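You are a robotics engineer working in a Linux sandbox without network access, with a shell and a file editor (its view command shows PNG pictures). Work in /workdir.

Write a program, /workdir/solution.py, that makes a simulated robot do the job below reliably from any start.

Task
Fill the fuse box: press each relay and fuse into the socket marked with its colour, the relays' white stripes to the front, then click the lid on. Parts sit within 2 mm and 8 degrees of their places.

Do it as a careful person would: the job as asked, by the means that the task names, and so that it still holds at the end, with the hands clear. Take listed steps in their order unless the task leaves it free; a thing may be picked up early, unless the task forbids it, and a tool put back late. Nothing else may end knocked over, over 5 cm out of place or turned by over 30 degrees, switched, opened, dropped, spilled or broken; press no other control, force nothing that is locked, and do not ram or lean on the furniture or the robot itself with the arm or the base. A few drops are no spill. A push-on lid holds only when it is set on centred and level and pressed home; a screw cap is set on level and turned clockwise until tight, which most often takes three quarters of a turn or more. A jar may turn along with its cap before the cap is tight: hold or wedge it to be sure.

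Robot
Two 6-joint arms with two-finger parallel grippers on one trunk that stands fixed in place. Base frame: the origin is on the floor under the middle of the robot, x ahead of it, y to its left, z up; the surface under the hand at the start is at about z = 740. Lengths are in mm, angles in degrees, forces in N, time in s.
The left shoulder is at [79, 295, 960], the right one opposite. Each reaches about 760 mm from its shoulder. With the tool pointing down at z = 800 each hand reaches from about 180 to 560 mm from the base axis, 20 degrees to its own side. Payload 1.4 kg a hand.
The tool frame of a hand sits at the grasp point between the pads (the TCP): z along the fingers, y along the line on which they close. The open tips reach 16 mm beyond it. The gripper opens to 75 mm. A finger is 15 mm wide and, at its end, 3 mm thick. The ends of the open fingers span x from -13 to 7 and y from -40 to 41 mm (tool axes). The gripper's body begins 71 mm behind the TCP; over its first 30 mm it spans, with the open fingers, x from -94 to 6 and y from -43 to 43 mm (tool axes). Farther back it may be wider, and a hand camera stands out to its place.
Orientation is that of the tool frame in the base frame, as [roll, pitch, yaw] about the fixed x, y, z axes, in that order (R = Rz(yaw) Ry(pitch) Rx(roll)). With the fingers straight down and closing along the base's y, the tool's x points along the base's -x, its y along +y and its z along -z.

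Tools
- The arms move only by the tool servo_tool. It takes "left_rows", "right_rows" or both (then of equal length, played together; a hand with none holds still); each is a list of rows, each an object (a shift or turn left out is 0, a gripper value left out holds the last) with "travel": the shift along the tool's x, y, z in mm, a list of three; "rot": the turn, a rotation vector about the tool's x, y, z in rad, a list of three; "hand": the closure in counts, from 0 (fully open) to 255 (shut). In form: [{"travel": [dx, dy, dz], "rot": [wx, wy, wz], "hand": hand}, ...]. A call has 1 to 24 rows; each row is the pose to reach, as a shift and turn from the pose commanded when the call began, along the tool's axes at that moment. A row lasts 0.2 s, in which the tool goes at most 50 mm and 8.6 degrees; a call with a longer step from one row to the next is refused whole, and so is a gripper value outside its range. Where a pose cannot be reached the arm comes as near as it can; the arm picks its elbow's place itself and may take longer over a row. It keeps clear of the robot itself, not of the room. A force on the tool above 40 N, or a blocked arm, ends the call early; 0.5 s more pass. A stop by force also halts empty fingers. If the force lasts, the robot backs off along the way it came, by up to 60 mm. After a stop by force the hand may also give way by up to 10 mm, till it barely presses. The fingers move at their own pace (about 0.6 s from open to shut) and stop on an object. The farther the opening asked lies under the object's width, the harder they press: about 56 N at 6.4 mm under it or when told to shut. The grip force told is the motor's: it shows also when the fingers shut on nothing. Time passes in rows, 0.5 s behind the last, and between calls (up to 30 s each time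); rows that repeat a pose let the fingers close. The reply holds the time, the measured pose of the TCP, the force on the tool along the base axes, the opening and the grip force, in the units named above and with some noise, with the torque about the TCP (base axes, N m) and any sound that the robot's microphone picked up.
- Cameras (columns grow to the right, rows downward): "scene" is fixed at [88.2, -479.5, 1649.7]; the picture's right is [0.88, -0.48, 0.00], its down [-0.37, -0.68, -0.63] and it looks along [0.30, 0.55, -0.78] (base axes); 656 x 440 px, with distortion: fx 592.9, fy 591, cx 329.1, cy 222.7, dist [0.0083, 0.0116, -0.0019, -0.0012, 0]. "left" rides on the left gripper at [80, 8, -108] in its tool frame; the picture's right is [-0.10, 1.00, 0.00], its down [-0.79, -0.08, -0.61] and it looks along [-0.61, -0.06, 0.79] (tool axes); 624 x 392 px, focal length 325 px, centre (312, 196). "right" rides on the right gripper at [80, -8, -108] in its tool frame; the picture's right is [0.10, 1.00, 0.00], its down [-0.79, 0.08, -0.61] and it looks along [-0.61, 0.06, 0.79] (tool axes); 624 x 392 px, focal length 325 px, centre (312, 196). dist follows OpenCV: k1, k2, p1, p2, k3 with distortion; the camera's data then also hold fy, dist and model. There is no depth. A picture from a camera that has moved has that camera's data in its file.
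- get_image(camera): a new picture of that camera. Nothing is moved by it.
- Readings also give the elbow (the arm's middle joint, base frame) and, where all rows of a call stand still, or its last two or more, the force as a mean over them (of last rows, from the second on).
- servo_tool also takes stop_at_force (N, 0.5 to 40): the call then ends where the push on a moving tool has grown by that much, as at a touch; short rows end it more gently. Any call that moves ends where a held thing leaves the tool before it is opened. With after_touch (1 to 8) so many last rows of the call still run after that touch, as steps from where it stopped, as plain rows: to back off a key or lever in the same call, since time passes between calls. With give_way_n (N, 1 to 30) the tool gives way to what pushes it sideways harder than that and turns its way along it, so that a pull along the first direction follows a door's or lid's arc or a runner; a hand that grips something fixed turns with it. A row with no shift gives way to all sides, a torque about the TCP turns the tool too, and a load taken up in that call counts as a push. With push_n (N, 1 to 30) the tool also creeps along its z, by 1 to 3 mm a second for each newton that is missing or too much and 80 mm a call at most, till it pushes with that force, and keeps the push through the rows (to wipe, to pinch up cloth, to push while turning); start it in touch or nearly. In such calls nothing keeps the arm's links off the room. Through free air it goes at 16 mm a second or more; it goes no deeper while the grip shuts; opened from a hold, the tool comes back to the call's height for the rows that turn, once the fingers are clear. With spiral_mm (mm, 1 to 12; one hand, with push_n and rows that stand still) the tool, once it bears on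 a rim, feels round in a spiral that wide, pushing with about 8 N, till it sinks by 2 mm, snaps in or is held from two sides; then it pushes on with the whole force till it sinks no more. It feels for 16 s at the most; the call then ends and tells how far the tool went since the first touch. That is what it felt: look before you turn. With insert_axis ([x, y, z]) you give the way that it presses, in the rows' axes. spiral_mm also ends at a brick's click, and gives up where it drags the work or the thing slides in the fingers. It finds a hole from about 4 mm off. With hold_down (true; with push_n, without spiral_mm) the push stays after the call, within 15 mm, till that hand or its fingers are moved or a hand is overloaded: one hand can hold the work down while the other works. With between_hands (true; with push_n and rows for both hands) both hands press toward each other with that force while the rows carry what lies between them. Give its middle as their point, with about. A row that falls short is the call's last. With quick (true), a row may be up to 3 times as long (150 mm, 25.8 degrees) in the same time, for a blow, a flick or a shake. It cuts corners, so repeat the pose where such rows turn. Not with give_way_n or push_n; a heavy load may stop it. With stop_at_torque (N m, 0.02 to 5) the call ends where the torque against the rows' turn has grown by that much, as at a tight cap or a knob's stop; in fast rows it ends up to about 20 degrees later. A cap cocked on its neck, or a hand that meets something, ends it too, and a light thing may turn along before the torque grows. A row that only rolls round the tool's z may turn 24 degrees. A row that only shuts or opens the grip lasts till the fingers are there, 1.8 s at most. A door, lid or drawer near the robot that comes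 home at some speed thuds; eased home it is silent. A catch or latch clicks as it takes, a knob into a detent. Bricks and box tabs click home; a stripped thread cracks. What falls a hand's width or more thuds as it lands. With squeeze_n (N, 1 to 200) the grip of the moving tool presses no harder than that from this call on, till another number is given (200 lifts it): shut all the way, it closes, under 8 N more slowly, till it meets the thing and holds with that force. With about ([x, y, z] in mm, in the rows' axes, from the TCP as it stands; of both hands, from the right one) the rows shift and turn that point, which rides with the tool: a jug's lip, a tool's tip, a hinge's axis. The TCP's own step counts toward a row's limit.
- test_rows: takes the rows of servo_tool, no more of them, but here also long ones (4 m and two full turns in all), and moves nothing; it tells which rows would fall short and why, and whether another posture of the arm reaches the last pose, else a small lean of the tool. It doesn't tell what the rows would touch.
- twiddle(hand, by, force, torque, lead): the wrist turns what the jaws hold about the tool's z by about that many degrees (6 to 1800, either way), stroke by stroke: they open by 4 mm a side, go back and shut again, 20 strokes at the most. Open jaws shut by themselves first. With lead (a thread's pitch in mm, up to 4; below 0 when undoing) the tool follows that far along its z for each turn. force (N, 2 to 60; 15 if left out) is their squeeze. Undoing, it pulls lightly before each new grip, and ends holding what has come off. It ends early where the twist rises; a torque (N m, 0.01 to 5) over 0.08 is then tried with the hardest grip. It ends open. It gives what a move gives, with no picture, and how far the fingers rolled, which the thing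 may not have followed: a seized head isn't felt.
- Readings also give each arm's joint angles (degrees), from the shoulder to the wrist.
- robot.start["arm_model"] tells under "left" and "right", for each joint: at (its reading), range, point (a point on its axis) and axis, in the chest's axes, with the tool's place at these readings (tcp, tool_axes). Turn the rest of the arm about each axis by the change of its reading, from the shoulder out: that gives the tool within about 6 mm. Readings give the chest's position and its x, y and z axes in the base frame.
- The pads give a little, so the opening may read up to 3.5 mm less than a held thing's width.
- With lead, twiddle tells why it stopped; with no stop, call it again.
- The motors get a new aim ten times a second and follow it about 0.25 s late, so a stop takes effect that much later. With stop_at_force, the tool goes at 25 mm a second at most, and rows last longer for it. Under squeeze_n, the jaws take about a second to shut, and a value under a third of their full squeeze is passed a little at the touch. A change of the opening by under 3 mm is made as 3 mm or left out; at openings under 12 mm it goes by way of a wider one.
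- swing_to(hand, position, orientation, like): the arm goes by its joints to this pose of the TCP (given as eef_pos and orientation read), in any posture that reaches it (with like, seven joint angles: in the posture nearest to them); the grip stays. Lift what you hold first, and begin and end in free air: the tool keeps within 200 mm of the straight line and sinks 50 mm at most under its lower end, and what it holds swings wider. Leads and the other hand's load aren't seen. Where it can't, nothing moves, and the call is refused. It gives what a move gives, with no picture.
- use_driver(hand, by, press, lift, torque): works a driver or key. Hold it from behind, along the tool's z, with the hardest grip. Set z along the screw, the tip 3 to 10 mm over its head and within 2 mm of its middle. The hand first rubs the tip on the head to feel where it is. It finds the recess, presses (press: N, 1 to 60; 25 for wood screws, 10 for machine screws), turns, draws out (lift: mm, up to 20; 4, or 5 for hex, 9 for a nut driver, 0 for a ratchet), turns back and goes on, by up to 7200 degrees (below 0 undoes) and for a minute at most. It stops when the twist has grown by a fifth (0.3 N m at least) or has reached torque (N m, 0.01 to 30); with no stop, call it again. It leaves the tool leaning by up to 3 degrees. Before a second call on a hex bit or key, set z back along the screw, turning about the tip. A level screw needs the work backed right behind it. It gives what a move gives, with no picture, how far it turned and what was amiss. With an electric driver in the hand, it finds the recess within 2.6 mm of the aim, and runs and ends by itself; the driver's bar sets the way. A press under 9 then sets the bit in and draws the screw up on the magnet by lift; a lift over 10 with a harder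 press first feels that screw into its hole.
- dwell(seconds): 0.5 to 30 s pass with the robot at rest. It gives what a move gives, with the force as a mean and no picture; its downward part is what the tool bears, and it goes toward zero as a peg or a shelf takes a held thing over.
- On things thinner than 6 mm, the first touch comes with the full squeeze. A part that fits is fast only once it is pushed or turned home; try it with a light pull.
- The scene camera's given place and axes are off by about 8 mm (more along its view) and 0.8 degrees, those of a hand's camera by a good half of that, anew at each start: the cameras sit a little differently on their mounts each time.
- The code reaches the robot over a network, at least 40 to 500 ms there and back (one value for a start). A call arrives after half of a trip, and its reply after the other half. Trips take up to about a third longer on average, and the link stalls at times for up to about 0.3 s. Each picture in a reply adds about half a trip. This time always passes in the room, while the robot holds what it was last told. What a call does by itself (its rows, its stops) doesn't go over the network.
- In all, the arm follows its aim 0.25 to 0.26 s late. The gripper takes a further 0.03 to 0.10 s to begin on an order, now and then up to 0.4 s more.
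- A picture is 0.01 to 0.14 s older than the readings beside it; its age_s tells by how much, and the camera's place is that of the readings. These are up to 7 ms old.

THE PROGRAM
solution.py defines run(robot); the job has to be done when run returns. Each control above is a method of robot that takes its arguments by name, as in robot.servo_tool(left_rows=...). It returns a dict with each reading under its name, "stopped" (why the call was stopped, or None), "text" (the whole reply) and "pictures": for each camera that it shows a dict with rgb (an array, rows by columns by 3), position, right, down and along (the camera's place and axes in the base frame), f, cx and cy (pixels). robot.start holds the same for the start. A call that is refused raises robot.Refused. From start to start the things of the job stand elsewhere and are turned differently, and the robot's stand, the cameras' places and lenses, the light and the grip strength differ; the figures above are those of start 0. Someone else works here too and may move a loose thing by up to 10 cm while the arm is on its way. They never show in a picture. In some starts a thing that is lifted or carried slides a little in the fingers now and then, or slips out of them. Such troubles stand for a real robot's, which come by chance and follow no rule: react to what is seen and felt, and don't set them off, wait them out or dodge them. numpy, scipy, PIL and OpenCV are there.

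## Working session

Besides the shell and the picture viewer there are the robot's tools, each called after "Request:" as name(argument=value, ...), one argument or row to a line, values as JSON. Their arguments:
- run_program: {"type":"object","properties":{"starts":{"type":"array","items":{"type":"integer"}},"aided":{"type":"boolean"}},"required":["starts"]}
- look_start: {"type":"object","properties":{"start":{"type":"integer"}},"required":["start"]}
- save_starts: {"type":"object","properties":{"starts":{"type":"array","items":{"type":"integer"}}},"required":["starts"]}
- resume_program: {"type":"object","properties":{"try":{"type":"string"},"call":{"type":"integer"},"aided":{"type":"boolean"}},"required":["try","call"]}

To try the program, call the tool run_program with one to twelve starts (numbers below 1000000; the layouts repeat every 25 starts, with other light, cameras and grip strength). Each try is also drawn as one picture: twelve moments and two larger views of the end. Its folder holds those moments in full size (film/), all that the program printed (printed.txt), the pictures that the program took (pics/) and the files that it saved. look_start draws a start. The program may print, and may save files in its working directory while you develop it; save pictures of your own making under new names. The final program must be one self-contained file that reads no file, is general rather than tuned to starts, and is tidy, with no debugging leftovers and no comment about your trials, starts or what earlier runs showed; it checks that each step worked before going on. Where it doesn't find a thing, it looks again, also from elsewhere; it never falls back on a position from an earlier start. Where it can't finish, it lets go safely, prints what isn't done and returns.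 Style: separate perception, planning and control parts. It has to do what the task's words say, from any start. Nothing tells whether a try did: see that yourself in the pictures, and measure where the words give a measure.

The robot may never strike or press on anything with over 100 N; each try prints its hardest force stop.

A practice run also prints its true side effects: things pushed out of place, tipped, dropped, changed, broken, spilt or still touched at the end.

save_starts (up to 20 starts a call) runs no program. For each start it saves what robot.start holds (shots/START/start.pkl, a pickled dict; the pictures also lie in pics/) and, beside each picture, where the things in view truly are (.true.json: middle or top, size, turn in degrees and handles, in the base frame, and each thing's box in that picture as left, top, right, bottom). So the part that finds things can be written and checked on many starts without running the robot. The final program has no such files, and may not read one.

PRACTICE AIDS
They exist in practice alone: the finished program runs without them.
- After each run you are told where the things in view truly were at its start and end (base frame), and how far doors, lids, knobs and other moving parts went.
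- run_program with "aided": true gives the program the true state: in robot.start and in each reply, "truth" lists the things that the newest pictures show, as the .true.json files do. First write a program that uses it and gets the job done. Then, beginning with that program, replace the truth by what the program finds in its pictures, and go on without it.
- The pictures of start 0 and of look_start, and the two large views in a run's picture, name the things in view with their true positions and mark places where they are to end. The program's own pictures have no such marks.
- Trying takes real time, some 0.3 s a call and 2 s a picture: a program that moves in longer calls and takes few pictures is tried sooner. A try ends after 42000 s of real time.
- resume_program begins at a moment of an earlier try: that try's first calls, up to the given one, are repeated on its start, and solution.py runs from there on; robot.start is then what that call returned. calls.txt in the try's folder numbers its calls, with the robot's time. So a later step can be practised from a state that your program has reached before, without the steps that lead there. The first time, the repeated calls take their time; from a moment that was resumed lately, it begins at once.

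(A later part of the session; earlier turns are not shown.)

```bash
cd /workdir; cat src/g_strays.py src/k_plan.py src/l_regrasp.py
```

```text
# ======================================================================================
# Perception: parts that have fallen
# ======================================================================================

UPRIGHT, HEAD_DOWN = np.eye(3), turn_about(X * 180)
ON_SIDE = [turn_about(X * 90) @ turn_about(Z * 90 * quarters) for quarters in range(4)]


def extent(kind):
    """The corners of the box round a part with its pins."""
    return CORNER_SIGNS * (kind.length, kind.width, kind.height + kind.pins) / 2 + Z * (kind.height - kind.pins) / 2


def resting(kind, turn):
    """A turned part's pose over the point of a level surface that lies under its body's middle."""
    centred = pose(turn=turn) @ pose(-Z * kind.height / 2)
    return shifted(centred, Z * -apply(centred, extent(kind))[:, 2].min())


class Stray(Thing):
    """A part that is in no seat. Its own frame is level; local is the part's pose in that frame."""

    def __init__(self, kind, colour, turn, place):
        super().__init__(f"{colour} {kind.name}", place)
        self.kind, self.colour, self.local = kind, colour, resting(kind, turn)

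    def body(self):
        return placed(whole_part(self.kind, self.colour), self.local)

    def fit(self, arm, view, **_):
        guess = inverse(arm.camera) @ self.pose(arm)
        fit = align(view, self.body(), guess, (18, 18, 18), (8, 8, 8, 1.5, 1.5, 4), enough=1.1)
        return fit if fit.support > 0.5 else None


def of_colour(rgb, colour):
    """Which pixels may belong to a part of this colour."""
    return (hue_gap(rgb, colour) < 21) & (purity(rgb) > 0.25) if colour in HUES else purity(rgb) < 0.16


def like_wood(rgb):
    return (hue_gap(rgb, "wood") < 13) & (purity(rgb) > 0.16) & (purity(rgb) < 0.38)


def without_pieces(view, shapes):
    """A copy of a view in which pieces are masked; shapes lists them with the pose in which their shape is seen."""
    view = copy.deepcopy(view)
    for pieces, seen in shapes:
        for piece in pieces:
            corners = apply(seen @ piece.pose, CORNER_SIGNS * (piece.half + 2))
            if corners[:, 2].min() > 20:
                view.cover(corners, margin=1)
    return view


def pins_show(view, pieces, seen):
    """The share of a part's pins, as far as its body doesn't hide them, that looks like metal."""
    line = np.outer(np.linspace(-4, 4, 5), Z)
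    points = np.vstack([apply(piece.pose, line) for piece in pieces if piece.colour == "pin"])
    points = points[~pieces[0].hides(inverse(seen)[:3, 3], points, 0.5)]
    return np.mean(purity(view.colours(view.pixels(apply(seen, points))[None])) < 0.2) if len(points) > 2 else 0.75


def stripe_shows(view, seen):
    """The share of a relay's stripe that is brighter than most of its top."""
    stripe = patch(view, seen, (-9.7, 0, Relay.height), (3, 19, 0))
    top = patch(view, seen, (0, 0, Relay.height), (25, 25, 0))
    if stripe is None or top is None or unit(inverse(seen)[:3, 3] - Z * Relay.height)[2] < 0.15:
        return 0.75
    return np.mean(brightness(stripe) > np.median(brightness(top)) + 12)


def body_shows(view, seen, kind, colour, up=Z):
    """The share of a part's body that has its colour, apart from lettering; up points to its upper face."""
    size, middle = np.array([kind.length, kind.width, kind.height]), Z * kind.height / 2
    body = patch(view, seen, middle, 0.8 * size)
    face = patch(view, seen, middle + up * size / 2, 0.8 * size * (np.abs(up) < 0.5))
    if body is None or (colour not in HUES and (face is None or name_colour(kind, face, 72) != colour)):
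        return 0.0
    return np.mean(of_colour(body[brightness(body) <= np.percentile(brightness(body), 65)], colour))


class Scan:
    """What a view shows that no thing explains. rest is the view without the seated parts."""

    def __init__(self, arm, view, things):
        self.arm, self.camera, self.view, self.things = arm, arm.camera, view, things
        self.fits = [thing.fit(arm, view, span=0) for thing in things]
        self.seen = [fit.seen if fit else inverse(arm.camera) @ thing.pose(arm)
                     for thing, fit in zip(things, self.fits)]
        self.rest = without_pieces(view, zip((thing.parts() for thing in things), self.seen))

    def pixels(self, colour):
        """Which pixels may belong to a loose part. The things are grey or black too, but plain or printed."""
        alike = [thing.labels_like(colour) if colour in HUES else thing.body() for thing in self.things]
        free = without_pieces(self.rest, zip(alike, self.seen)).covered == 0
        smooth = cv2.GaussianBlur(free[..., None] * self.rest.rgb, (0, 0), 0.7)
        mask = (free & of_colour(smooth, colour) & ~like_wood(smooth)).astype(np.uint8)
        for thing, fit in zip(self.things, self.fits):
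            if fit and colour not in HUES:
                mask |= thing.odd_pixels(self.rest, fit) & (self.rest.covered == 0) & of_colour(self.rest.rgb, colour)
        mask = cv2.morphologyEx(mask, cv2.MORPH_CLOSE, np.ones((3, 3)))
        return cv2.morphologyEx(mask, cv2.MORPH_OPEN, np.ones((5, 5)))

    def spots(self, kind, colour):
        """The points within reach, on the bench or on a thing's top, that bear a part-sized patch of such pixels."""
        tops = [(self.camera @ seen, thing.body()[0].half) for thing, seen in zip(self.things, self.seen)]
        _, _, sizes, middles = cv2.connectedComponentsWithStats(self.pixels(colour))
        spots = []
        for size, middle in zip(sizes[1:, cv2.CC_STAT_AREA], middles[1:]):
            ray = self.camera[:3, :3] @ np.r_[(middle - self.rest.centre) / self.rest.focal, 1]
            for top, half in tops + [(pose(Z * BENCH_Z), np.full(3, np.inf))]:
                depth = (top[2, 3] + kind.width / 2 - self.camera[2, 3]) / min(ray[2], -0.05)
                spot = self.camera[:3, 3] + depth * ray - Z * kind.width / 2
                if all(np.abs(apply(inverse(top), spot))[:2] < half[:2]):
                    spots.append((size * (depth / self.rest.focal[0]) ** 2 / (kind.length * kind.height), spot))
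                    break
        return [spot for area, spot in spots if 0.2 < area < 4.5 and spot[0] < 700 and abs(spot[1]) < 600]

    def note_seat(self, kind, colour):
        """Whether such a part stands in a seat that was thought free; the seat is then marked as holding it."""
        for thing, fit in zip(self.things, self.fits):
            for seat in thing.seats if fit else ():
                if seat.kind is kind and not seat.holds:
                    part = seat.fit_part(self.view, fit, colour)
                    if part.support > 0.68 and part.count > 14 and body_shows(self.view, part.seen, kind, colour) > 0.7:
                        seat.holds, seat.rise = colour, max((inverse(fit.seen) @ part.seen)[2, 3], 0)
                        return True
        return False

    def candidates(self, kind, colour, spot):
        """The ways in which a part could lie at a spot: how well each agrees with the view, its turn, its fit."""
        turns = [HEAD_DOWN, *(ON_SIDE if kind is Relay else ON_SIDE[:1])]
        if kind is Relay or spot[2] > BENCH_Z + 10:
            turns.append(UPRIGHT)
        yaws = np.outer(np.arange(0, 360, 10), Z)
        for turn in turns:
            local = resting(kind, turn)
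            pieces = placed(whole_part(kind, colour), local)
            for start in likely_poses(self.rest, pieces, inverse(self.camera) @ pose(spot), (24, 24, 0), yaws, count=8):
                fit = Fit(self.rest, pieces, start, (8, 8, 8, 2, 2, 8))
                body = body_shows(self.rest, fit.seen @ local, kind, colour, turn[2])
                if body > 0.65 and fit.count > 30 and fit.support > (0.45 if colour in HUES else 0.75):
                    pins = pins_show(self.rest, pieces, fit.seen)
                    stripe = stripe_shows(self.rest, fit.seen @ local) if kind is Relay else 0
                    yield fit.count * fit.support ** 2 * body * (1 + pins) * (1 + stripe), turn, fit

    def identify(self, kind, colour, near):
        """The stray part near a point; None where there is no such part."""
        options = [option for spot in self.spots(kind, colour) if np.linalg.norm((spot - near)[:2]) < 60
                   for option in self.candidates(kind, colour, spot)]
        if not options:
            return None
        _, turn, fit = max(options, key=lambda option: option[0])
        place = self.camera @ fit.seen
        stray = Stray(kind, colour, turn, level_pose(place[:3, 3], yaw_of(place)))
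        stray.keep(self.arm, stray.latest)
        return stray


# ======================================================================================
# Planning: grasps, views and the order of the parts
# ======================================================================================

TRAVEL_Z, LID_TRAVEL_Z, LOWEST_VIEW_Z = 860.0, 882.0, 830.0
ROOM, FAIR_ROOM, LEAST_ROOM = 36.0, 15.0, 3.0
# The hand's leans, the best first. The extra ones reach more, but are no good for work at the box.
LEANS, EXTRA_LEANS = (20, 24, 28, 32, 36, 16, 12, 8), (0, 41, -8, 46, -16)
LID_LEANS, EXTRA_LID_LEANS = (26, 30, 34), (38, 42, 46, 50, 54, 58, 62)


def hands_meet(first, second):
    """Whether two hands at these poses would be in each other's way."""
    sides = [apply(tool, [TIPS[:3, 3], WRIST])[:, 1] for tool in (first, second)]
    return np.abs(sides[0][:, None] - sides[1]).min() < 330


def grasp_of(kind, lean):
    """The tool in a part's frame: the fingertips end a little above its underside."""
    return hand_pose((0, 0, 22.5 if kind is Relay else 21.5), 0, lean)


def lid_grasp(lean):
    """The tool in the lid's frame: the fingertips are on the ends of the handle."""
    return hand_pose((-5, 0, 19.5), 0, lean)


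def room_at(arm, tools, height=TRAVEL_Z):
    """The least joint margin at these poses and on the way up from them."""
    return min(arm.margin(each) for tool in tools for each in (tool, raised(tool, height)))


def choose_lean(room_with, leans, enough):
    """The first lean that leaves enough room, else the one that leaves the most; and that room."""
    options = []
    for lean in leans:
        options.append((room_with(lean), lean))
        if options[-1][0] >= enough:
            break
    return max(options)[::-1]


def viewpoint(arm, target, distance):
    """A pose from which a point shows clear of the fingers; None where the arm reaches none."""
    out = target - arm.linkage.points[0]
    ahead = arm.mount[:3, 3] + distance * turn_about(-Y * 21) @ Z
    for lean in (0, 10, 20, 30, 38):
        for share in (0, 0.5, 1):
            turn = hand_pose((0, 0, 0), share * np.degrees(np.arctan2(out[1], out[0])), lean)
            tool = raised(shifted(turn, target - apply(turn, ahead)), LOWEST_VIEW_Z)
            if room_at(arm, [tool]) > 12:
                return tool
    return None


def search_targets(arm, near):
    """Points to look at for a thing: where it is expected, around there, then all the bench on that arm's side."""
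    side = 1 if arm.side == "left" else -1
    bench = [np.array([x, side * y, near[2]]) for x in (380, 560) for y in (0, 200, 400)]
    around = [near + shift for shift in (0 * X, 70 * side * Y, -50 * X, -70 * side * Y, 50 * X)]
    return around[:2] + sorted(around[2:] + bench, key=lambda point: np.linalg.norm(point - near))


class Carry(namedtuple("Carry", "arm source socket lean room")):
    """One arm takes a part from one seat to another."""

    @property
    def ease(self):
        return min(self.room, ROOM) - 0.3 * abs(self.lean - LEANS[0])


class Router:
    """The parts' ways to their sockets. Where no arm reaches both ends well, a part rests in free seats between."""
    COST_OF_RESTS, COST_OF_SLOT = (0, 3, 15), 9

    def __init__(self, arms, box, holders):
        self.arms, self.box, self.holders = arms, box, holders
        self.room, self.carry = cache(self.room), cache(self.carry)

    def room(self, arm, seat, lean):
        return room_at(arm, [seat.pose(arm) @ grasp_of(seat.kind, lean)])

    def carry(self, source, socket, leans=LEANS, enough=ROOM):
        """The easier carry of the two arms'."""
        def carry_of(arm):
            return Carry(arm, source, socket, *choose_lean(
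                lambda lean: min(self.room(arm, source, lean), self.room(arm, socket, lean)), leans, enough))

        return max(map(carry_of, self.arms), key=lambda carry: carry.ease)

    def worth(self, route):
        slots = sum(carry.socket.thing is not self.box for carry in route)
        return min(carry.ease for carry in route) - self.COST_OF_RESTS[len(route) - 1] - self.COST_OF_SLOT * slots

    def first_carry(self, source, socket):
        """The first carry of the best way from a seat to a socket; None where there is no way."""
        direct = self.carry(source, socket)
        if direct.room >= ROOM - (14 if source.thing is self.box else 6):
            return direct
        stops = [seat for thing in (self.box, *self.holders) for seat in thing.seats
                 if seat.kind is socket.kind and seat.free and seat is not socket]
        routes = ([self.carry(*ends) for ends in pairwise((source, *rests, socket))]
                  for count in range(len(self.COST_OF_RESTS)) for rests in permutations(stops, count))
        ways = [route for route in routes if min(carry.room for carry in route) > LEAST_ROOM]
        return max(ways, key=self.worth)[0] if ways else None

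    def next_carry(self):
        """The next carry, or None. Parts that rest in the box come first, and so do sockets far from their holder."""
        sides = {holder.kind: holder.latest[1, 3] for holder in self.holders}
        sockets = sorted(self.box.seats, key=lambda seat: -abs(seat.pose(self.arms[0])[1, 3] - sides[seat.kind]))
        for thing, socket in product((self.box, *self.holders), sockets):
            carries = filter(None, (self.first_carry(source, socket) for source in thing.seats if socket.takes(source)))
            if carry := max(carries, key=lambda carry: carry.ease, default=None):
                return carry
        return None

    def stranded(self):
        """A carry that only lifts a part which a socket asks for, for when no way by seats is left; or None."""
        lifts = (self.carry(source, source, LEANS + EXTRA_LEANS, FAIR_ROOM)
                 for thing in (self.box, *self.holders) for source in thing.seats
                 if any(socket.takes(source) for socket in self.box.seats))
        return next((lift for lift in lifts if lift.room > LEAST_ROOM), None)


def plan_lid(arms, start, end, leans=LID_LEANS, enough=ROOM):
    """The arm that has the most room to bring the lid from one pose to another, its grasp, and that room."""
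    def lean_of(arm):
        return choose_lean(lambda lean: room_at(arm, [start, end] @ lid_grasp(lean), LID_TRAVEL_Z), leans, enough)

    lean, room, arm = max(((*lean_of(arm), arm) for arm in arms), key=lambda option: option[1])
    return arm, lid_grasp(lean), room


def lid_rest(arms, obstacles, box, lid):
    """The nearest clear pose beside the box from which the lid goes onto it with room to spare."""
    home, half = box.latest @ LID_HOME, lid.body()[0].half
    rim = [(x * half[0], y * half[1], -LID_HEIGHT) for x, y in product(np.linspace(-1, 1, 21), repeat=2)]
    places = [shifted(home, (x, y, BENCH_Z + LID_HEIGHT - home[2, 3]))
              for x, y in product(range(-50, 111, 20), range(-500, 501, 20))]
    for place in sorted(places, key=lambda place: np.linalg.norm((place - lid.latest)[:3, 3])):
        if obstacles.distance(apply(place, rim)).min() > 12 and plan_lid(arms, place, home)[2] > FAIR_ROOM + 8:
            return place
    return lid.latest


def count_parts(box, holders):
    """By kind and colour: the parts that a socket asks for and no seat holds, and those that no socket asks for."""
    wanted = Counter((seat.kind, seat.label) for seat in box.seats)
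    held = Counter((seat.kind, seat.holds) for thing in (box, *holders) for seat in thing.seats if seat.holds)
    return list(wanted - held), list(held - wanted)


# ======================================================================================
# Planning: how a fallen part gets into a socket
# ======================================================================================

def filled(corners):
    """Points all through the hull of some corners."""
    corners = np.array(corners, float)
    return np.unique(np.linspace(corners[:, None], corners[None], 5).reshape(-1, 3), axis=0)


FINGER_POINTS = filled([*FINGER_OUTLINE, FINGER_PAD[3]])
HAND_POINTS = np.r_[filled(HAND_CORNERS[:8]), filled(np.r_[HAND_CORNERS[8:], WRIST + CORNER_SIGNS * 35])]


class Obstacles:
    """The things on the bench, as blocks."""

    def __init__(self, things):
        self.blocks = [(inverse(thing.latest @ piece.pose), piece.half)
                       for thing in things for piece in thing.pieces() if isinstance(piece, Block)]

    def distance(self, points):
        """How far each point is from the nearest block; below 0 inside one."""
        beyond = np.array([np.abs(apply(back, points)) - half for back, half in self.blocks])
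        return (np.linalg.norm(np.maximum(beyond, 0), axis=-1) + np.minimum(beyond.max(-1), 0)).min(0)

    def missed_by(self, tool, gap, floor):
        """Whether the hand keeps off the blocks and the floor, with more to spare the farther from its fingertips."""
        hand = np.vstack([HAND_POINTS] + [on_finger(FINGER_POINTS, sign, gap) for sign in (-1, 1)])
        points, needed = apply(tool, hand), 0.07 * np.linalg.norm(hand - TIPS[:3, 3], axis=1) - 3
        low = points[:, 2] < BENCH_Z + 95
        return np.all(points[:, 2] - floor > needed) and np.all(self.distance(points[low]) > needed[low])

    def free_spot(self, y):
        """A clear point of the bench's front, near a given y."""
        grid = np.array([(x, y + side, BENCH_Z) for x in range(330, 451, 20) for side in range(-160, 161, 20)])
        merit = np.minimum(self.distance(grid), 90) - 0.25 * np.linalg.norm(grid - (380, y, BENCH_Z), axis=1)
        return grid[merit.argmax()]


def stray_grips(kind):
    """The tool's poses in a part's frame that hold it by two opposite sides, each with the width held."""
    reach = inverse(TIPS) @ pose(Z * min(kind.width / 2 - 4, 6))
    return [(hand_pose(Z * kind.height / 2, yaw, lean) @ reach, kind.length if yaw % 180 else kind.width)
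            for yaw in (0, 90, 180, 270) for lean in np.arange(0, 360, 7.5)]


class Regrasp:
    """The best way of a stray part into a free socket, by way of other rests on the bench where need be.

    A hold is an arm with the number of a grip. A way's worth is its least room, less a cost for each move.
    first_move is the arm, the grip, its width and the socket or pose to go to; None where there is no way.
    """
    MOVE_COST = 12.0

    def __init__(self, arms, seats, obstacles, stray):
        self.arms, self.obstacles, self.kind, self.grips = arms, obstacles, stray.kind, stray_grips(stray.kind)
        self.rooms, self.ends = {}, {}
        here = self.holds(stray.latest @ stray.local, stray.latest[2, 3])
        for seat in seats:
            if seat.kind is self.kind and seat.free:
                self.offer(self.holds(seat.thing.latest @ seat.local(-2)), ROOM if seat.label else LEAST_ROOM, seat)
        if here and self.best(here)[0] < ROOM - self.MOVE_COST:
            rests = [(self.holds(place), place) for place in self.rests()]
            for holds, place in rests * 4:
                self.offer(holds, self.best(holds)[0] - self.MOVE_COST, place)
        self.worth, hold = self.best(here)
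        self.first_move = hold and (hold[0], *self.grips[hold[1]], self.ends[hold][1])

    def rests(self):
        """The poses in which the part stays on a free spot; a fuse doesn't stand on its pins."""
        turns = [UPRIGHT, *ON_SIDE] if self.kind is Relay else ON_SIDE[::2]
        spots = [self.obstacles.free_spot(y) for y in (-150, 0, 150)]
        return [level_pose(spot, yaw) @ resting(self.kind, turn)
                for spot, yaw, turn in product(spots, range(0, 360, 30), turns)]

    def room(self, arm, tool):
        key = arm.side, *np.round(np.r_[tool[:3, 3] / 25, tool[:3, :2].ravel() * 20] + 0.01)
        if key not in self.rooms:
            self.rooms[key] = room_at(arm, [tool])
        return self.rooms[key]

    def holds(self, place, floor=BENCH_Z):
        """The room of each hold in which the part can be taken or left at a pose."""
        holds = {}
        for number, (grip, width) in enumerate(self.grips):
            tool = place @ grip
            if tool[2, 2] < -0.69 and abs(tool[2, 1]) < 0.1:
                rooms = {(arm, number): self.room(arm, tool) for arm in self.arms}
                if max(rooms.values()) > LEAST_ROOM and self.obstacles.missed_by(tool, width + 12, floor):
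                    holds.update({hold: room for hold, room in rooms.items() if room > LEAST_ROOM})
        return holds

    def offer(self, holds, worth, end):
        """Note an end for each hold that knows no better one."""
        for hold, room in holds.items():
            if min(room, worth) > self.ends.get(hold, [-np.inf])[0]:
                self.ends[hold] = min(room, worth), end

    def best(self, holds):
        options = [(min(room, self.ends[hold][0]), hold) for hold, room in holds.items() if hold in self.ends]
        return max(options, key=lambda option: option[0], default=(-np.inf, None))


def bench_targets(near):
    """Points to look at that cover the bench, the nearest to a given one first."""
    grid = [np.array([x, y, BENCH_Z]) for x in (290, 420, 550, 680) for y in (-420, -130, 130, 420)]
    return [np.r_[near[:2], BENCH_Z]] + sorted(grid, key=lambda point: np.linalg.norm(point - near))


def plan_drag(arms, obstacles, stray):
    """An arm, its pose in the stray's frame with the fingertips on the part, and a shift into the open; or None."""
    start = stray.latest[:3, 3]
    shifts = [turn_about(Z * angle) @ X * 70 for angle in range(0, 360, 15)]
    shift = max(shifts, key=lambda shift: min(*obstacles.distance(start + np.outer((0.5, 1), shift)), 45)
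                - 0.25 * np.linalg.norm(start + shift - obstacles.free_spot(start[1] / 2)))
    top = start + Z * apply(stray.local, extent(stray.kind))[:, 2].max()
    options = []
    for arm, yaw, lean in product(arms, range(-75, 76, 15), (8, 16, 24, 32, 40)):
        tool = hand_pose(top, yaw, lean) @ inverse(TIPS)
        ends = [tool, shifted(tool, shift)]
        if all(obstacles.missed_by(end, 0, start[2]) for end in ends):
            options.append((min(room_at(arm, ends), ROOM) - 0.1 * lean, arm, inverse(stray.latest) @ tool))
    room, arm, tool = max(options, key=lambda option: option[0], default=(0, None, None))
    return (arm, tool, shift) if room > 0 else None
```

```bash
cd /workdir; cat src/m_arm.py src/y_run.py
```

```text
# ======================================================================================
# Control: one arm with its gripper and camera
# ======================================================================================

FULL_GAP = 75.0
TRUNK_FRONT = 180.0


class Setback(Exception):
    """A step didn't work."""


class Slip(Setback):
    """A hand has lost its load near a place."""

    def __init__(self, load, place):
        super().__init__(f"the {load.name} slipped out of the fingers")
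        self.place = place


def rows_between(first, second, pace, turn_pace):
    shift, turn = difference(first, second)
    return max(np.linalg.norm(shift) / pace, np.linalg.norm(turn) / turn_pace, 1e-6)


class Linkage:
    """The arm's joints, to tell which poses it reaches."""
    JOINTS, ELBOW = [0, 1, 3, 4, 5, 6], 2

    def __init__(self, start, side):
        model, chest = start["arm_model"][side], np.array(start["chest position"])
        self.rest, self.limits = np.array(model["at"])[self.JOINTS], np.array(model["range"])[self.JOINTS]
        self.points = np.array(model["point"])[self.JOINTS] + chest
        self.axes = unit(np.array(model["axis"])[self.JOINTS])
        self.tool = pose(model["tcp"] + chest, Rotation.from_matrix(np.array(model["tool_axes"]).T).as_matrix())

    def forward(self, angles):
        """The tool's pose and how it changes with each joint."""
        chain, points, axes = np.eye(4), [], []
        turns = turn_about(self.axes * (angles - self.rest)[:, None])
        for point, axis, turn in zip(self.points, self.axes, turns):
            points.append(apply(chain, point))
            axes.append(chain[:3, :3] @ axis)
            chain = chain @ pose(point - turn @ point, turn)
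        tool = chain @ self.tool
        return tool, np.c_[np.radians(np.cross(axes, tool[:3, 3] - points)), axes].T

    def angles(self, goal):
        """Joint angles that reach a pose, or None."""
        angles, scale = self.rest.copy(), np.array([1, 1, 1, 3, 3, 3])
        for _ in range(30):
            tool, jacobian = self.forward(angles)
            error, jacobian = np.concatenate(difference(tool, goal)) * scale, jacobian * scale[:, None]
            if np.linalg.norm(error) < 0.05:
                return angles
            change = np.linalg.solve(jacobian.T @ jacobian + 0.01 * np.eye(6), jacobian.T @ error)
            angles += change * min(1, 25 / np.abs(change).max())
        return None

    def margin(self, goal):
        """Degrees left to the nearest joint limit at a pose; below 0 where it isn't reached.

        It counts less near full stretch, where the elbow's angle buys little reach, and near or far across the trunk.
        """
        angles = self.angles(goal)
        if angles is None:
            return -90.0
        bend = angles[self.ELBOW] - self.limits[self.ELBOW, 0]
        ahead = min((x - TRUNK_FRONT for x, y, _ in apply(goal, HAND_CORNERS) if abs(y) < 440), default=90)
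        across = -goal[1, 3] * np.sign(self.points[0, 1])
        return min(*(angles - self.limits[:, 0]), *(self.limits[:, 1] - angles),
                   bend ** 2 / 42, 3 * ahead, (230 - across) / 2)

    def sweep(self, first, second):
        """Poses on the joints' own way from one pose to another, none lower than these."""
        start, end = self.angles(first), self.angles(second)
        if start is None or end is None:
            return []
        poses = [self.forward(start + share * (end - start))[0] for share in np.linspace(0, 1, 7)[1:-1]]
        return [raised(tool, min(first[2, 3], second[2, 3])) for tool in poses]


class Arm:
    """Poses here are believed ones: the readings, turned about the wrist by the sag seen in pictures."""

    def __init__(self, robot, side):
        self.robot, self.side = robot, side
        self.linkage = Linkage(robot.start, side)
        self.sag, self.load, self.clicked = 2.0 * Y, None, False
        self.take(robot.start)
        self.trim()
        picture = robot.start["pictures"][side]
        self.balance = colour_balance(picture)
        view = View(picture, self.balance)
        self.told_mount, self.mount_fits = inverse(self.read) @ view.told, []
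        self.calibrate(view)

    def calibrate(self, view):
        """Find the camera's place on the hand; the best of the first few pictures counts."""
        self.mount_fits.append(fit_fingers(view, self.told_mount, self.gap))
        self.mount = inverse(best_of(self.mount_fits).seen)

    def take(self, reply):
        """Note a reply's readings."""
        self.clicked |= any(word in str(reply.get("heard")) for word in ("snap", "click"))
        turn = Rotation.from_euler("xyz", reply[self.side + "_orientation"], degrees=True).as_matrix()
        self.read = pose(reply[self.side + "_eef_pos"], turn)
        self.gap, self.force = reply[self.side + "_finger_gap"], np.array(reply[self.side + "_ft_force"])

    def heading(self, tool):
        """The turn about the vertical from the base's x to the arm's plane."""
        out = apply(tool, WRIST) - self.linkage.points[0]
        return turn_about(Z * np.degrees(np.arctan2(out[1], out[0])))

    def sagged(self, tool, sign):
        wrist, turn = apply(tool, WRIST), turn_about(sign * self.heading(tool) @ self.sag)
        return pose(wrist - turn @ wrist, turn) @ tool

    @property
    def tool(self):
        return self.sagged(self.read, 1)

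    @property
    def goal(self):
        return self.sagged(self.aim, 1)

    @property
    def camera(self):
        return self.tool @ self.mount

    def margin(self, goal):
        return self.linkage.margin(self.sagged(goal, -1))

    def level_by(self, seen):
        """Learn the sag from the seen pose of a thing that is known to be level."""
        for _ in range(2):
            up = (self.camera @ seen)[:3, 2]
            self.sag += self.heading(self.read).T @ np.degrees(np.cross(up, Z))

    def look(self):
        """A view from the hand, with the hand and its load masked."""
        view = View(self.robot.get_image(camera=self.side)["pictures"][self.side], self.balance)
        if len(self.mount_fits) < 4 and self.gap > FULL_GAP - 2:
            self.calibrate(view)
        cover_hand(view, self.mount, self.gap)
        if self.load:
            self.load.track(self, view)
        return view

    def trim(self):
        """Take the command's present lead over the readings as the one to keep."""
        self.aim = self.read

    def play(self, goals, gap=None):
        """Go through poses, a row each, or more where one would be too long; true if nothing stopped the arm."""
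        corners, poses = [self.aim] + [self.sagged(goal, -1) for goal in goals], []
        for last, corner in zip(corners, corners[1:]):
            count = int(rows_between(last, corner, 48, 8.2)) + 1
            poses += [between(last, corner, (row + 1) / count) for row in range(count)]
        for first in range(0, len(poses), 24):
            batch, before = poses[first:first + 24], self.tool
            steps = [inverse(self.aim) @ row for row in batch]
            rows = [{"travel": step[:3, 3].tolist(), "rot": np.radians(turn_vector(step)).tolist()} for step in steps]
            if gap is not None:
                for row in rows:
                    row["hand"] = int(round(np.clip(254 * (1 - gap / FULL_GAP), 0, 255))) if gap else 255
            reply = self.robot.servo_tool(**{self.side + "_rows": rows})
            self.take(reply)
            self.aim = pose(batch[-1][:3, 3], turn_about(turn_vector(batch[-1])))
            stopped = reply["stopped"] or "out of reach" in reply["text"]
            if stopped:
                self.trim()
            if self.load and (self.gap < self.load.width - 4 or "left the tool" in str(stopped)):
                lost, self.load = self.load, None
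                raise Slip(lost, between(before, self.tool, 0.6)[:3, 3])
            if stopped:
                return False
        return True

    def move(self, *goals, pace=35.0, gap=None, settle=1):
        """Go in straight lines through the goals, at most pace mm a row, and ease into the last."""
        corners = [self.goal, *goals]
        lengths = [rows_between(last, corner, pace, 6.5) for last, corner in zip(corners, corners[1:])]
        marks = np.r_[0, np.cumsum(lengths)]
        count = int(np.ceil(marks[-1])) + 2
        speeds = np.minimum(np.minimum(0.5 * np.arange(1, count + 1), 0.25 * 2.0 ** np.arange(count)[::-1]), 1)
        poses = []
        for way in np.cumsum(speeds) / speeds.sum() * marks[-1]:
            leg = min(np.searchsorted(marks, way), len(lengths)) - 1
            poses.append(between(corners[leg], corners[leg + 1], (way - marks[leg]) / lengths[leg]))
        return self.play(poses + poses[-1:] * settle, gap)

    def grip(self, gap):
        return self.play([self.goal] * 2, gap)


# ======================================================================================
# Control: the job from start to end
# ======================================================================================

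MOST_STEPS, MOST_SETBACKS_IN_A_ROW = 120, 12


def attempt(worker, action):
    """The result of an action; None after a setback."""
    try:
        return action()
    except (Setback, worker.robot.Refused) as setback:
        print(f"Setback: {setback}.")
        if isinstance(setback, Slip):
            worker.left_at = setback.place
        return None


def run(robot):
    worker, setbacks = Worker(robot), 0
    for _ in range(MOST_STEPS):
        going = attempt(worker, worker.step)
        setbacks = setbacks + 1 if going is None else 0
        if going is False or setbacks == MOST_SETBACKS_IN_A_ROW:
            break
    attempt(worker, worker.withdraw)
    undone = worker.undone()
    print("Not done: " + "; ".join(undone) + "." if undone else "All relays and fuses are in and the lid is on.")
```

```bash
cd /workdir; cat src/p_skills.py
```

```text
# ======================================================================================
# Control: the steps of the job
# ======================================================================================

# A way to work pins into their holes: the part's tilt, how far it is drawn forward,
# how deep it is pressed meanwhile, and the ends of a sweep from side to side before that.
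Entry = namedtuple("Entry", "tilt draw depth sweep")
AIMED, SWEPT = Entry(11.0, 7.0, 2.0, [0]), Entry(5.0, 5.0, 3.0, [0, -4, 4, -2, 0])
ENTRIES = [(AIMED, 2), (AIMED, 2), (SWEPT, 1.5), (SWEPT, 3.5), (AIMED, 3.5), (SWEPT, -0.5), (SWEPT, 1.5), (AIMED, 0.5),
           (SWEPT, 5), (SWEPT, -2), (SWEPT, 1.5)]


class Worker:
    def __init__(self, robot):
        self.robot, self.arms = robot, [Arm(robot, "left"), Arm(robot, "right")]
        self.box, self.holders, self.lid = Box(), [Holder(Relay), Holder(Fuse)], Lid()
        self.things = [self.box, *self.holders, self.lid]
        self.stray, self.left_at, self.effort = None, None, Counter()

    def holder_of(self, kind):
        return next(holder for holder in self.holders if holder.kind is kind)

    # Moving and looking

    def travel(self, arm, goal, gap=None, height=TRAVEL_Z):
        """Rise, cross over everything and come down to the goal, with the other hand out of the way."""
        for other in self.arms:
            if other is not arm and hands_meet(other.goal, goal):
                self.park(other)
        shift, turn = difference(arm.goal, goal)
        up, over = raised(arm.goal, height), raised(goal, height)
        if np.linalg.norm(turn) > 50:
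            way = [up, *arm.linkage.sweep(up, over), over]
        else:
            way = [up, over] if np.linalg.norm(shift[:2]) > 12 or np.linalg.norm(turn) > 15 else []
        if not arm.move(*way, goal, gap=gap) and np.linalg.norm((arm.tool - goal)[:3, 3]) > 15:
            raise Setback(f"the {arm.side} hand was stopped on its way")

    def park(self, arm):
        rest = hand_pose((340, 430 if arm.side == "left" else -430, 930), 0, 10)
        if np.linalg.norm((arm.goal - rest)[:3, 3]) > 30:
            up = raised(arm.goal, TRAVEL_Z)
            arm.move(up, *arm.linkage.sweep(up, rest), rest)

    def nearest_arms(self, point):
        return self.arms if point[1] > 0 else self.arms[::-1]

    def look_at(self, arm, target, distance=300.0):
        """A view of a point; None where the arm can't get one."""
        tool = viewpoint(arm, target, distance)
        if tool is None:
            return None
        self.travel(arm, tool, gap=FULL_GAP)
        return arm.look()

    def find(self, thing, arms=None, whole=True, distance=300.0):
        """Look for a thing from one place after another, till it is found and, if wanted, read in whole."""
        for arm in arms or self.nearest_arms(thing.latest[:3, 3]):
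            found, targets = False, search_targets(arm, thing.pose(arm)[:3, 3])
            while targets:
                target = targets.pop(0)
                view = self.look_at(arm, target, distance)
                fit = view and thing.sight(arm, view, span=160 + np.linalg.norm(target - thing.pose(arm)[:3, 3]))
                if fit:
                    thing.read(view, fit)
                    if thing.known or not whole:
                        return
                    if not found:
                        found, targets = True, search_targets(arm, thing.pose(arm)[:3, 3])
        raise Setback(f"the {thing.name} wasn't found")

    def survey(self):
        """Find and read whatever isn't known yet, or no longer."""
        for arm in self.arms:
            if arm.side not in self.box.sightings:
                self.find(self.box, [arm], whole=False)
        for thing in (self.box, *self.holders):
            needed = thing is self.box or any(seat.holds for seat in thing.seats)
            if not thing.known or (thing.lost and needed):
                self.find(thing)

    def read_again(self, kind):
        """Read the colours of a kind's labels and parts anew, each time from closer by."""
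        self.effort[kind] += 1
        for thing in (self.box, self.holder_of(kind)):
            for seat in thing.seats:
                seat.unread = seat.kind is kind and not seat.done
            self.find(thing, distance=300.0 - 35 * self.effort[kind])

    # Taking hold and letting go

    def close_in(self, arm, thing, tool, gap, side=Z):
        """Come close to a pose from one side, both in a thing's frame, looking twice on the way; gives that pose."""
        thing.attend(arm)
        for height in (60, 26):
            before = thing.pose(arm) @ tool
            self.travel(arm, thing.pose(arm) @ shifted(tool, side * height), gap=gap)
            if not thing.sight(arm, arm.look()):
                raise Setback(f"the {thing.name} isn't where it was")
            arm.trim()
            if np.linalg.norm((thing.pose(arm) @ tool - before)[:3, 3]) > height / 2.5:
                raise Setback(f"the {thing.name} has moved")
        return thing.pose(arm) @ tool

    def take(self, arm, thing, local, grasp, width, side=Z):
        """Grip what sits at local in a thing. Gives its pose in the tool frame, or None where the fingers missed it."""
        goal = self.close_in(arm, thing, local @ grasp, min(width + 16, FULL_GAP), side)
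        if arm.move(goal, pace=12) and arm.tool[2, 3] - goal[2, 3] < 6:
            arm.grip(0)
            if abs(arm.gap - width + 1) < 3:
                return inverse(arm.tool) @ thing.pose(arm) @ local
        self.let_go(arm, width)
        return None

    def lift(self, arm, load):
        arm.load = load
        arm.move(shifted(arm.goal, Z * 22), pace=9, settle=0)

    def let_go(self, arm, width):
        arm.load, self.left_at = None, arm.tool[:3, 3]
        arm.grip(min(width + 15, FULL_GAP))
        arm.move(shifted(arm.goal, Z * 45), pace=14)

    def set_down(self, arm, place, height=TRAVEL_Z):
        """Lower the load till it bears on the bench at a place, and let go."""
        tool = arm.load.tool_for(place)
        self.travel(arm, shifted(tool, Z * 20), height=height)
        arm.trim()
        arm.move(shifted(tool, -Z * 5), pace=5)
        self.let_go(arm, arm.load.width)

    def free_hands(self):
        """Lay down what the last step has left in a hand, on a free spot of the bench."""
        for arm in self.arms:
            if isinstance(arm.load, HeldPart):
                held = arm.tool @ arm.load.grip
                spot = Obstacles(self.things).free_spot(held[1, 3])
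                self.set_down(arm, shifted(resting(arm.load.kind, held[:3, :3]), spot))
            elif arm.load:
                self.set_down(arm, self.lid_rest(), LID_TRAVEL_Z)

    # Working at the box

    def line_up(self, arm, thing):
        """See the load and a thing in one picture, so that the next move sets one right to the other."""
        if not any(thing.sight(arm, arm.look(), span=span) for span in (40, 130)):
            raise Setback(f"the {thing.name} doesn't show")
        arm.trim()

    def held_in(self, arm, thing):
        """The load's pose in a thing's frame, while it bears on that thing."""
        fit = thing.fit(arm, arm.look(), span=0)
        return inverse(fit.seen) @ inverse(arm.mount) @ arm.load.grip if fit else None

    def press(self, arm, travel):
        """Push straight down, harder and harder, on something that is travel short of home, till it clicks."""
        home = shifted(arm.goal, Z * (arm.tool[2, 3] - arm.goal[2, 3] - travel))
        for depth in range(12, 48, 5):
            if arm.clicked or not arm.move(shifted(home, -Z * depth), pace=4, settle=0) or arm.force[2] > 33:
                break
        arm.move(home, pace=8, settle=0)
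        return arm.clicked

    # Relays and fuses

    def feel_pins(self, arm, socket):
        """Learn how deep the load sits in the fingers by setting its pins down beside their holes."""
        pins, before = socket.kind.pins, arm.goal
        above, down = (arm.load.tool_for(socket.pose(arm, pins + rise) @ pose(4.5 * Y)) for rise in (8, -5))
        arm.move(above, pace=8)
        self.line_up(arm, socket.thing)
        arm.move(down, pace=3)
        place = self.held_in(arm, socket.thing)
        if place is not None:
            arm.load.grip = arm.load.grip @ pose(Z * (pins - place[2, 3]))
        arm.move(before, pace=8, settle=0)

    def try_entry(self, arm, socket, entry, behind, lead):
        """Set the front pins down behind their holes, then draw them in while the part comes upright.

        lead is how far the command runs ahead of the part during the draw. Gives the part's pose in the socket.
        """
        toe = pose((-0.4 * socket.kind.length, 0, -socket.kind.pins))

        def tool(depth, side=0.0, drawn=0.0, slant=1.0):
            shift = toe[:3, 3] * X + (*((behind, side) + drawn * lead), -depth)
            tilted = pose(shift, turn_about(-Y * slant * entry.tilt)) @ inverse(toe)
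            return arm.load.tool_for(socket.pose(arm, 0) @ tilted)

        arm.move(tool(-20), tool(-8), pace=8)
        self.line_up(arm, socket.thing)
        arm.clicked = False
        sides = [side for first, last in zip(entry.sweep, entry.sweep[1:])
                 for side in np.linspace(first, last, int(abs(last - first) / 1.2) + 2)[1:]]
        shares, depth = (0.2, 0.4, 0.6, 0.8, 1, 1), entry.depth
        arm.play([tool(step) for step in (-6, -4, -2, 0, depth / 2, depth)]
                 + [tool(depth, side) for side in sides] + [tool(depth, 0, share) for share in shares]
                 + [tool(depth + (5 - depth) * share, 0, 1 - 0.55 * share ** 2, 1 - 1.125 * share) for share in shares]
                 + [tool(6, 0, 0.35, 0)] * 2)
        place = self.held_in(arm, socket.thing)
        return place if place is None else inverse(socket.local(0)) @ place

    def insert(self, arm, socket, home):
        """Get the held part's pins into a seat and, if it is to go home, press it till it clicks."""
        socket.thing.attend(arm)
        self.travel(arm, arm.load.tool_for(socket.pose(arm, socket.kind.pins + 26)))
        self.line_up(arm, socket.thing)
        entries = [(entry, behind) for entry, behind in ENTRIES if arm.load.tracked or entry is SWEPT]
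        if socket.label and not arm.load.tracked:
            self.feel_pins(arm, socket)
        # The arm is softest across its own plane, so a straight draw needs a sideways lead.
        heading = yaw_of(arm.heading(arm.tool)) - yaw_of(socket.pose(arm))
        way = -np.array([1, np.tan(np.radians(np.clip(heading - 12 * np.sign(heading), -45, 45)))])
        correction = np.zeros(2)
        for entry, behind in entries:
            place = self.try_entry(arm, socket, entry, behind, entry.draw * way + correction)
            off, rise = (np.zeros(2), socket.kind.pins) if place is None else (place[:2, 3], place[2, 3])
            pressing = home and arm.load.clearance > 1
            if rise < 9.8 or (pressing and rise < 10.7 and np.linalg.norm(off) < 1.3):
                socket.rise, socket.fast = rise, pressing and self.press(arm, rise)
                if socket.fast or not pressing:
                    return
            else:
                correction = np.clip(correction - 0.6 * off, -3, 3)
            clear = arm.load.tool_for(socket.pose(arm, socket.kind.pins + 6))
            arm.move(raised(arm.goal, clear[2, 3]), pace=5, settle=0)
            if rise > socket.kind.pins + 6:  # Something lies in the way.
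                break
        socket.jams += 1
        raise Setback(f"the {arm.load.name} doesn't go into {socket}")

    def check_seat(self, arm, socket):
        """Measure how far the part in a socket stands above home; it is fast if it clicked and is down."""
        view = arm.look()
        fit = socket.thing.sight(arm, view, span=40, without=socket)
        part = fit and socket.fit_part(view, fit, socket.holds)
        if part and part.support > 0.55:
            socket.rise = max((inverse(fit.seen) @ part.seen)[2, 3], 0)
            socket.fast &= socket.rise < 4
        if socket.fast:
            socket.rise = 0.0

    def seat(self, arm, socket, home=False):
        self.insert(arm, socket, home)
        socket.holds = arm.load.colour
        self.let_go(arm, arm.load.width)
        self.check_seat(arm, socket)

    def pick(self, carry):
        arm, source = carry.arm, carry.source
        kind, colour = source.kind, source.holds
        grip = self.take(arm, source.thing, source.local(), grasp_of(kind, carry.lean), kind.width)
        source.holds, source.rise, source.fast = None, 0.0, False
        if grip is None:
            raise Setback(f"the fingers missed the {colour} {kind.name}")
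        self.lift(arm, HeldPart(kind, colour, kind.width, grip))

    def carry(self, carry):
        arm, source, socket = carry.arm, carry.source, carry.socket
        try:
            self.pick(carry)
            self.seat(arm, socket, home=arm.load.colour == socket.label)
        except Setback:
            if arm.load:
                self.seat(arm, source)
            elif source.thing is not self.box and not source.holds:
                source.unread = True  # The part may still be in its slot, or have fallen back in.
            raise

    # Parts that have fallen

    def scan(self, target, distance=300.0):
        """What the nearer arm sees around a point; None where it can't look there."""
        arm = self.nearest_arms(target)[0]
        view = self.look_at(arm, target, distance)
        return view and Scan(arm, view, self.things)

    def search(self, kind, colour):
        """Look over the bench for a missing part, closely at whatever may be it, till it shows in a seat or astray."""
        near, checked = self.holder_of(kind).latest[:3, 3] if self.left_at is None else self.left_at, []
        for target in bench_targets(near):
            wide = self.scan(target)
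            if wide and wide.note_seat(kind, colour):
                return
            for spot in sorted(wide.spots(kind, colour) if wide else [], key=lambda spot: np.linalg.norm(spot - near)):
                if all(np.linalg.norm(spot - other) > 25 for other in checked):
                    checked.append(spot)
                    close = self.scan(spot, 200)
                    if close and close.note_seat(kind, colour):
                        return
                    self.stray = close and close.identify(kind, colour, spot)
                    if self.stray:
                        return
        self.effort[kind, colour] += 12
        raise Setback(f"the {colour} {kind.name} wasn't found")

    def drag(self, stray, arm, tool, shift):
        """Draw a part that no grip fits into the open, with the shut fingertips on top of it."""
        goal = shifted(self.close_in(arm, stray, tool, 40), -Z * 6)
        arm.grip(0)
        arm.move(goal, pace=8)
        arm.move(shifted(goal, shift), pace=8)
        self.let_go(arm, 0)

    def regrasp(self, stray, arm, grasp, width, end):
        """Take the stray to a seat, or to a pose on the bench."""
        grip = self.take(arm, stray, stray.local, grasp, width)
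        if grip is None:
            raise Setback(f"the fingers missed the {stray.name}")
        self.lift(arm, HeldPart(stray.kind, stray.colour, width, grip))
        if isinstance(end, Seat):
            self.seat(arm, end)
        else:
            self.set_down(arm, end)

    def recover(self, kind, colour):
        """Find a missing part or, once it is found, bring it one move nearer to a seat."""
        self.effort[kind, colour] += 1
        if self.lid.lost:
            self.find(self.lid)
        stray, self.stray, obstacles = self.stray, None, Obstacles(self.things)
        if not stray or (stray.kind, stray.colour) != (kind, colour):
            return self.search(kind, colour)
        self.left_at = stray.latest[:3, 3]
        if move := Regrasp(self.arms, self.box.seats + self.holder_of(kind).seats, obstacles, stray).first_move:
            self.regrasp(stray, *move)
        elif drag := plan_drag(self.arms, obstacles, stray):
            self.drag(stray, *drag)
        else:
            self.effort[kind, colour] += 12
            raise Setback(f"the {stray.name} is out of reach")

    # The lid

    def lid_rest(self):
        return lid_rest(self.arms, Obstacles([self.box, *self.holders]), self.box, self.lid)

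    def lift_lid(self, arm, grasp, side=Z):
        grip = self.take(arm, self.lid, np.eye(4), grasp, HANDLE[1], side)
        if grip is None:
            raise Setback("the fingers missed the lid's handle")
        self.lift(arm, Load("lid", lid_pieces(), HANDLE[1], grip))

    def fetch_lid(self):
        """Bring a lid that stands far off nearer. It is approached from the front, so that it stays in sight."""
        rest = self.lid_rest()
        arm, grasp, room = plan_lid(self.arms, self.lid.latest, rest, LID_LEANS + EXTRA_LID_LEANS, FAIR_ROOM)
        if room < 0 or rest is self.lid.latest:
            raise Setback("the lid is out of reach")
        self.lift_lid(arm, grasp, Z - 0.8 * X)
        self.set_down(arm, rest, LID_TRAVEL_Z)

    def centre_lid(self, arm):
        """Nudge the lid while it rides on the box's rim; true once it has sunk over the rim."""
        for _ in range(4):
            place = self.held_in(arm, self.box)
            if arm.clicked or place is None or np.abs((place - LID_HOME)[:3, 3]).max() < 5:
                return arm.clicked or place is not None
            nudge = LID_HOME @ inverse(level_pose((*place[:2, 3], LID_HOME[2, 3]), yaw_of(place)))
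            arm.move(self.box.pose(arm) @ nudge @ inverse(self.box.pose(arm)) @ arm.goal, pace=2)
        return False

    def close_lid(self):
        self.find(self.lid)
        arm, grasp, room = plan_lid(self.arms, self.lid.latest, self.box.latest @ LID_HOME)
        if room < FAIR_ROOM:
            return self.fetch_lid()
        self.lift_lid(arm, grasp)

        def tool(above):
            return arm.load.tool_for(shifted(self.box.pose(arm) @ LID_HOME, Z * above))

        rim = LID_HEIGHT - LID_HOME[2, 3]
        self.box.attend(arm)
        self.travel(arm, tool(rim + 36), height=LID_TRAVEL_Z)
        self.line_up(arm, self.box)
        for _ in range(4):
            arm.move(tool(rim + 8), pace=10)
            self.line_up(arm, self.box)
            arm.clicked = False
            arm.move(tool(0), pace=3)
            if self.centre_lid(arm) and self.press(arm, 1.5):
                self.lid.fast = True
                self.let_go(arm, HANDLE[1])
                return
        raise Setback("the lid doesn't click on")

    # The whole job

    def step(self):
        """Do the next thing that the job needs; false where there is nothing more that can be done."""
        self.free_hands()
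        if self.lid.fast:
            return False
        self.survey()
        missing, spare = count_parts(self.box, self.holders)
        misread = [kind for kind, _ in missing if kind in dict(spare) and self.effort[kind] < 3]
        router = Router(self.arms, self.box, self.holders)
        carry = router.next_carry()
        patience = 12 if carry and not carry.socket.jams else 40
        sought = [part for part in missing if self.effort[part] < patience]
        if misread:
            self.read_again(misread[0])
        elif sought:
            self.recover(*sought[0])
        elif carry:
            self.carry(carry)
        elif stranded := router.stranded():
            self.pick(stranded)  # The next step lays it on the bench, from where it goes on like a fallen part.
        elif all(seat.done for seat in self.box.seats):
            self.close_lid()
        else:
            return False
        return True

    def withdraw(self):
        self.free_hands()
        for arm in self.arms:
            self.park(arm)

    def undone(self):
        """What is left of the job, in words."""
        sockets = [f"{seat} isn't filled" for seat in self.box.seats if not seat.done]
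        return sockets + ([] if self.lid.fast else ["the lid isn't on"])
```

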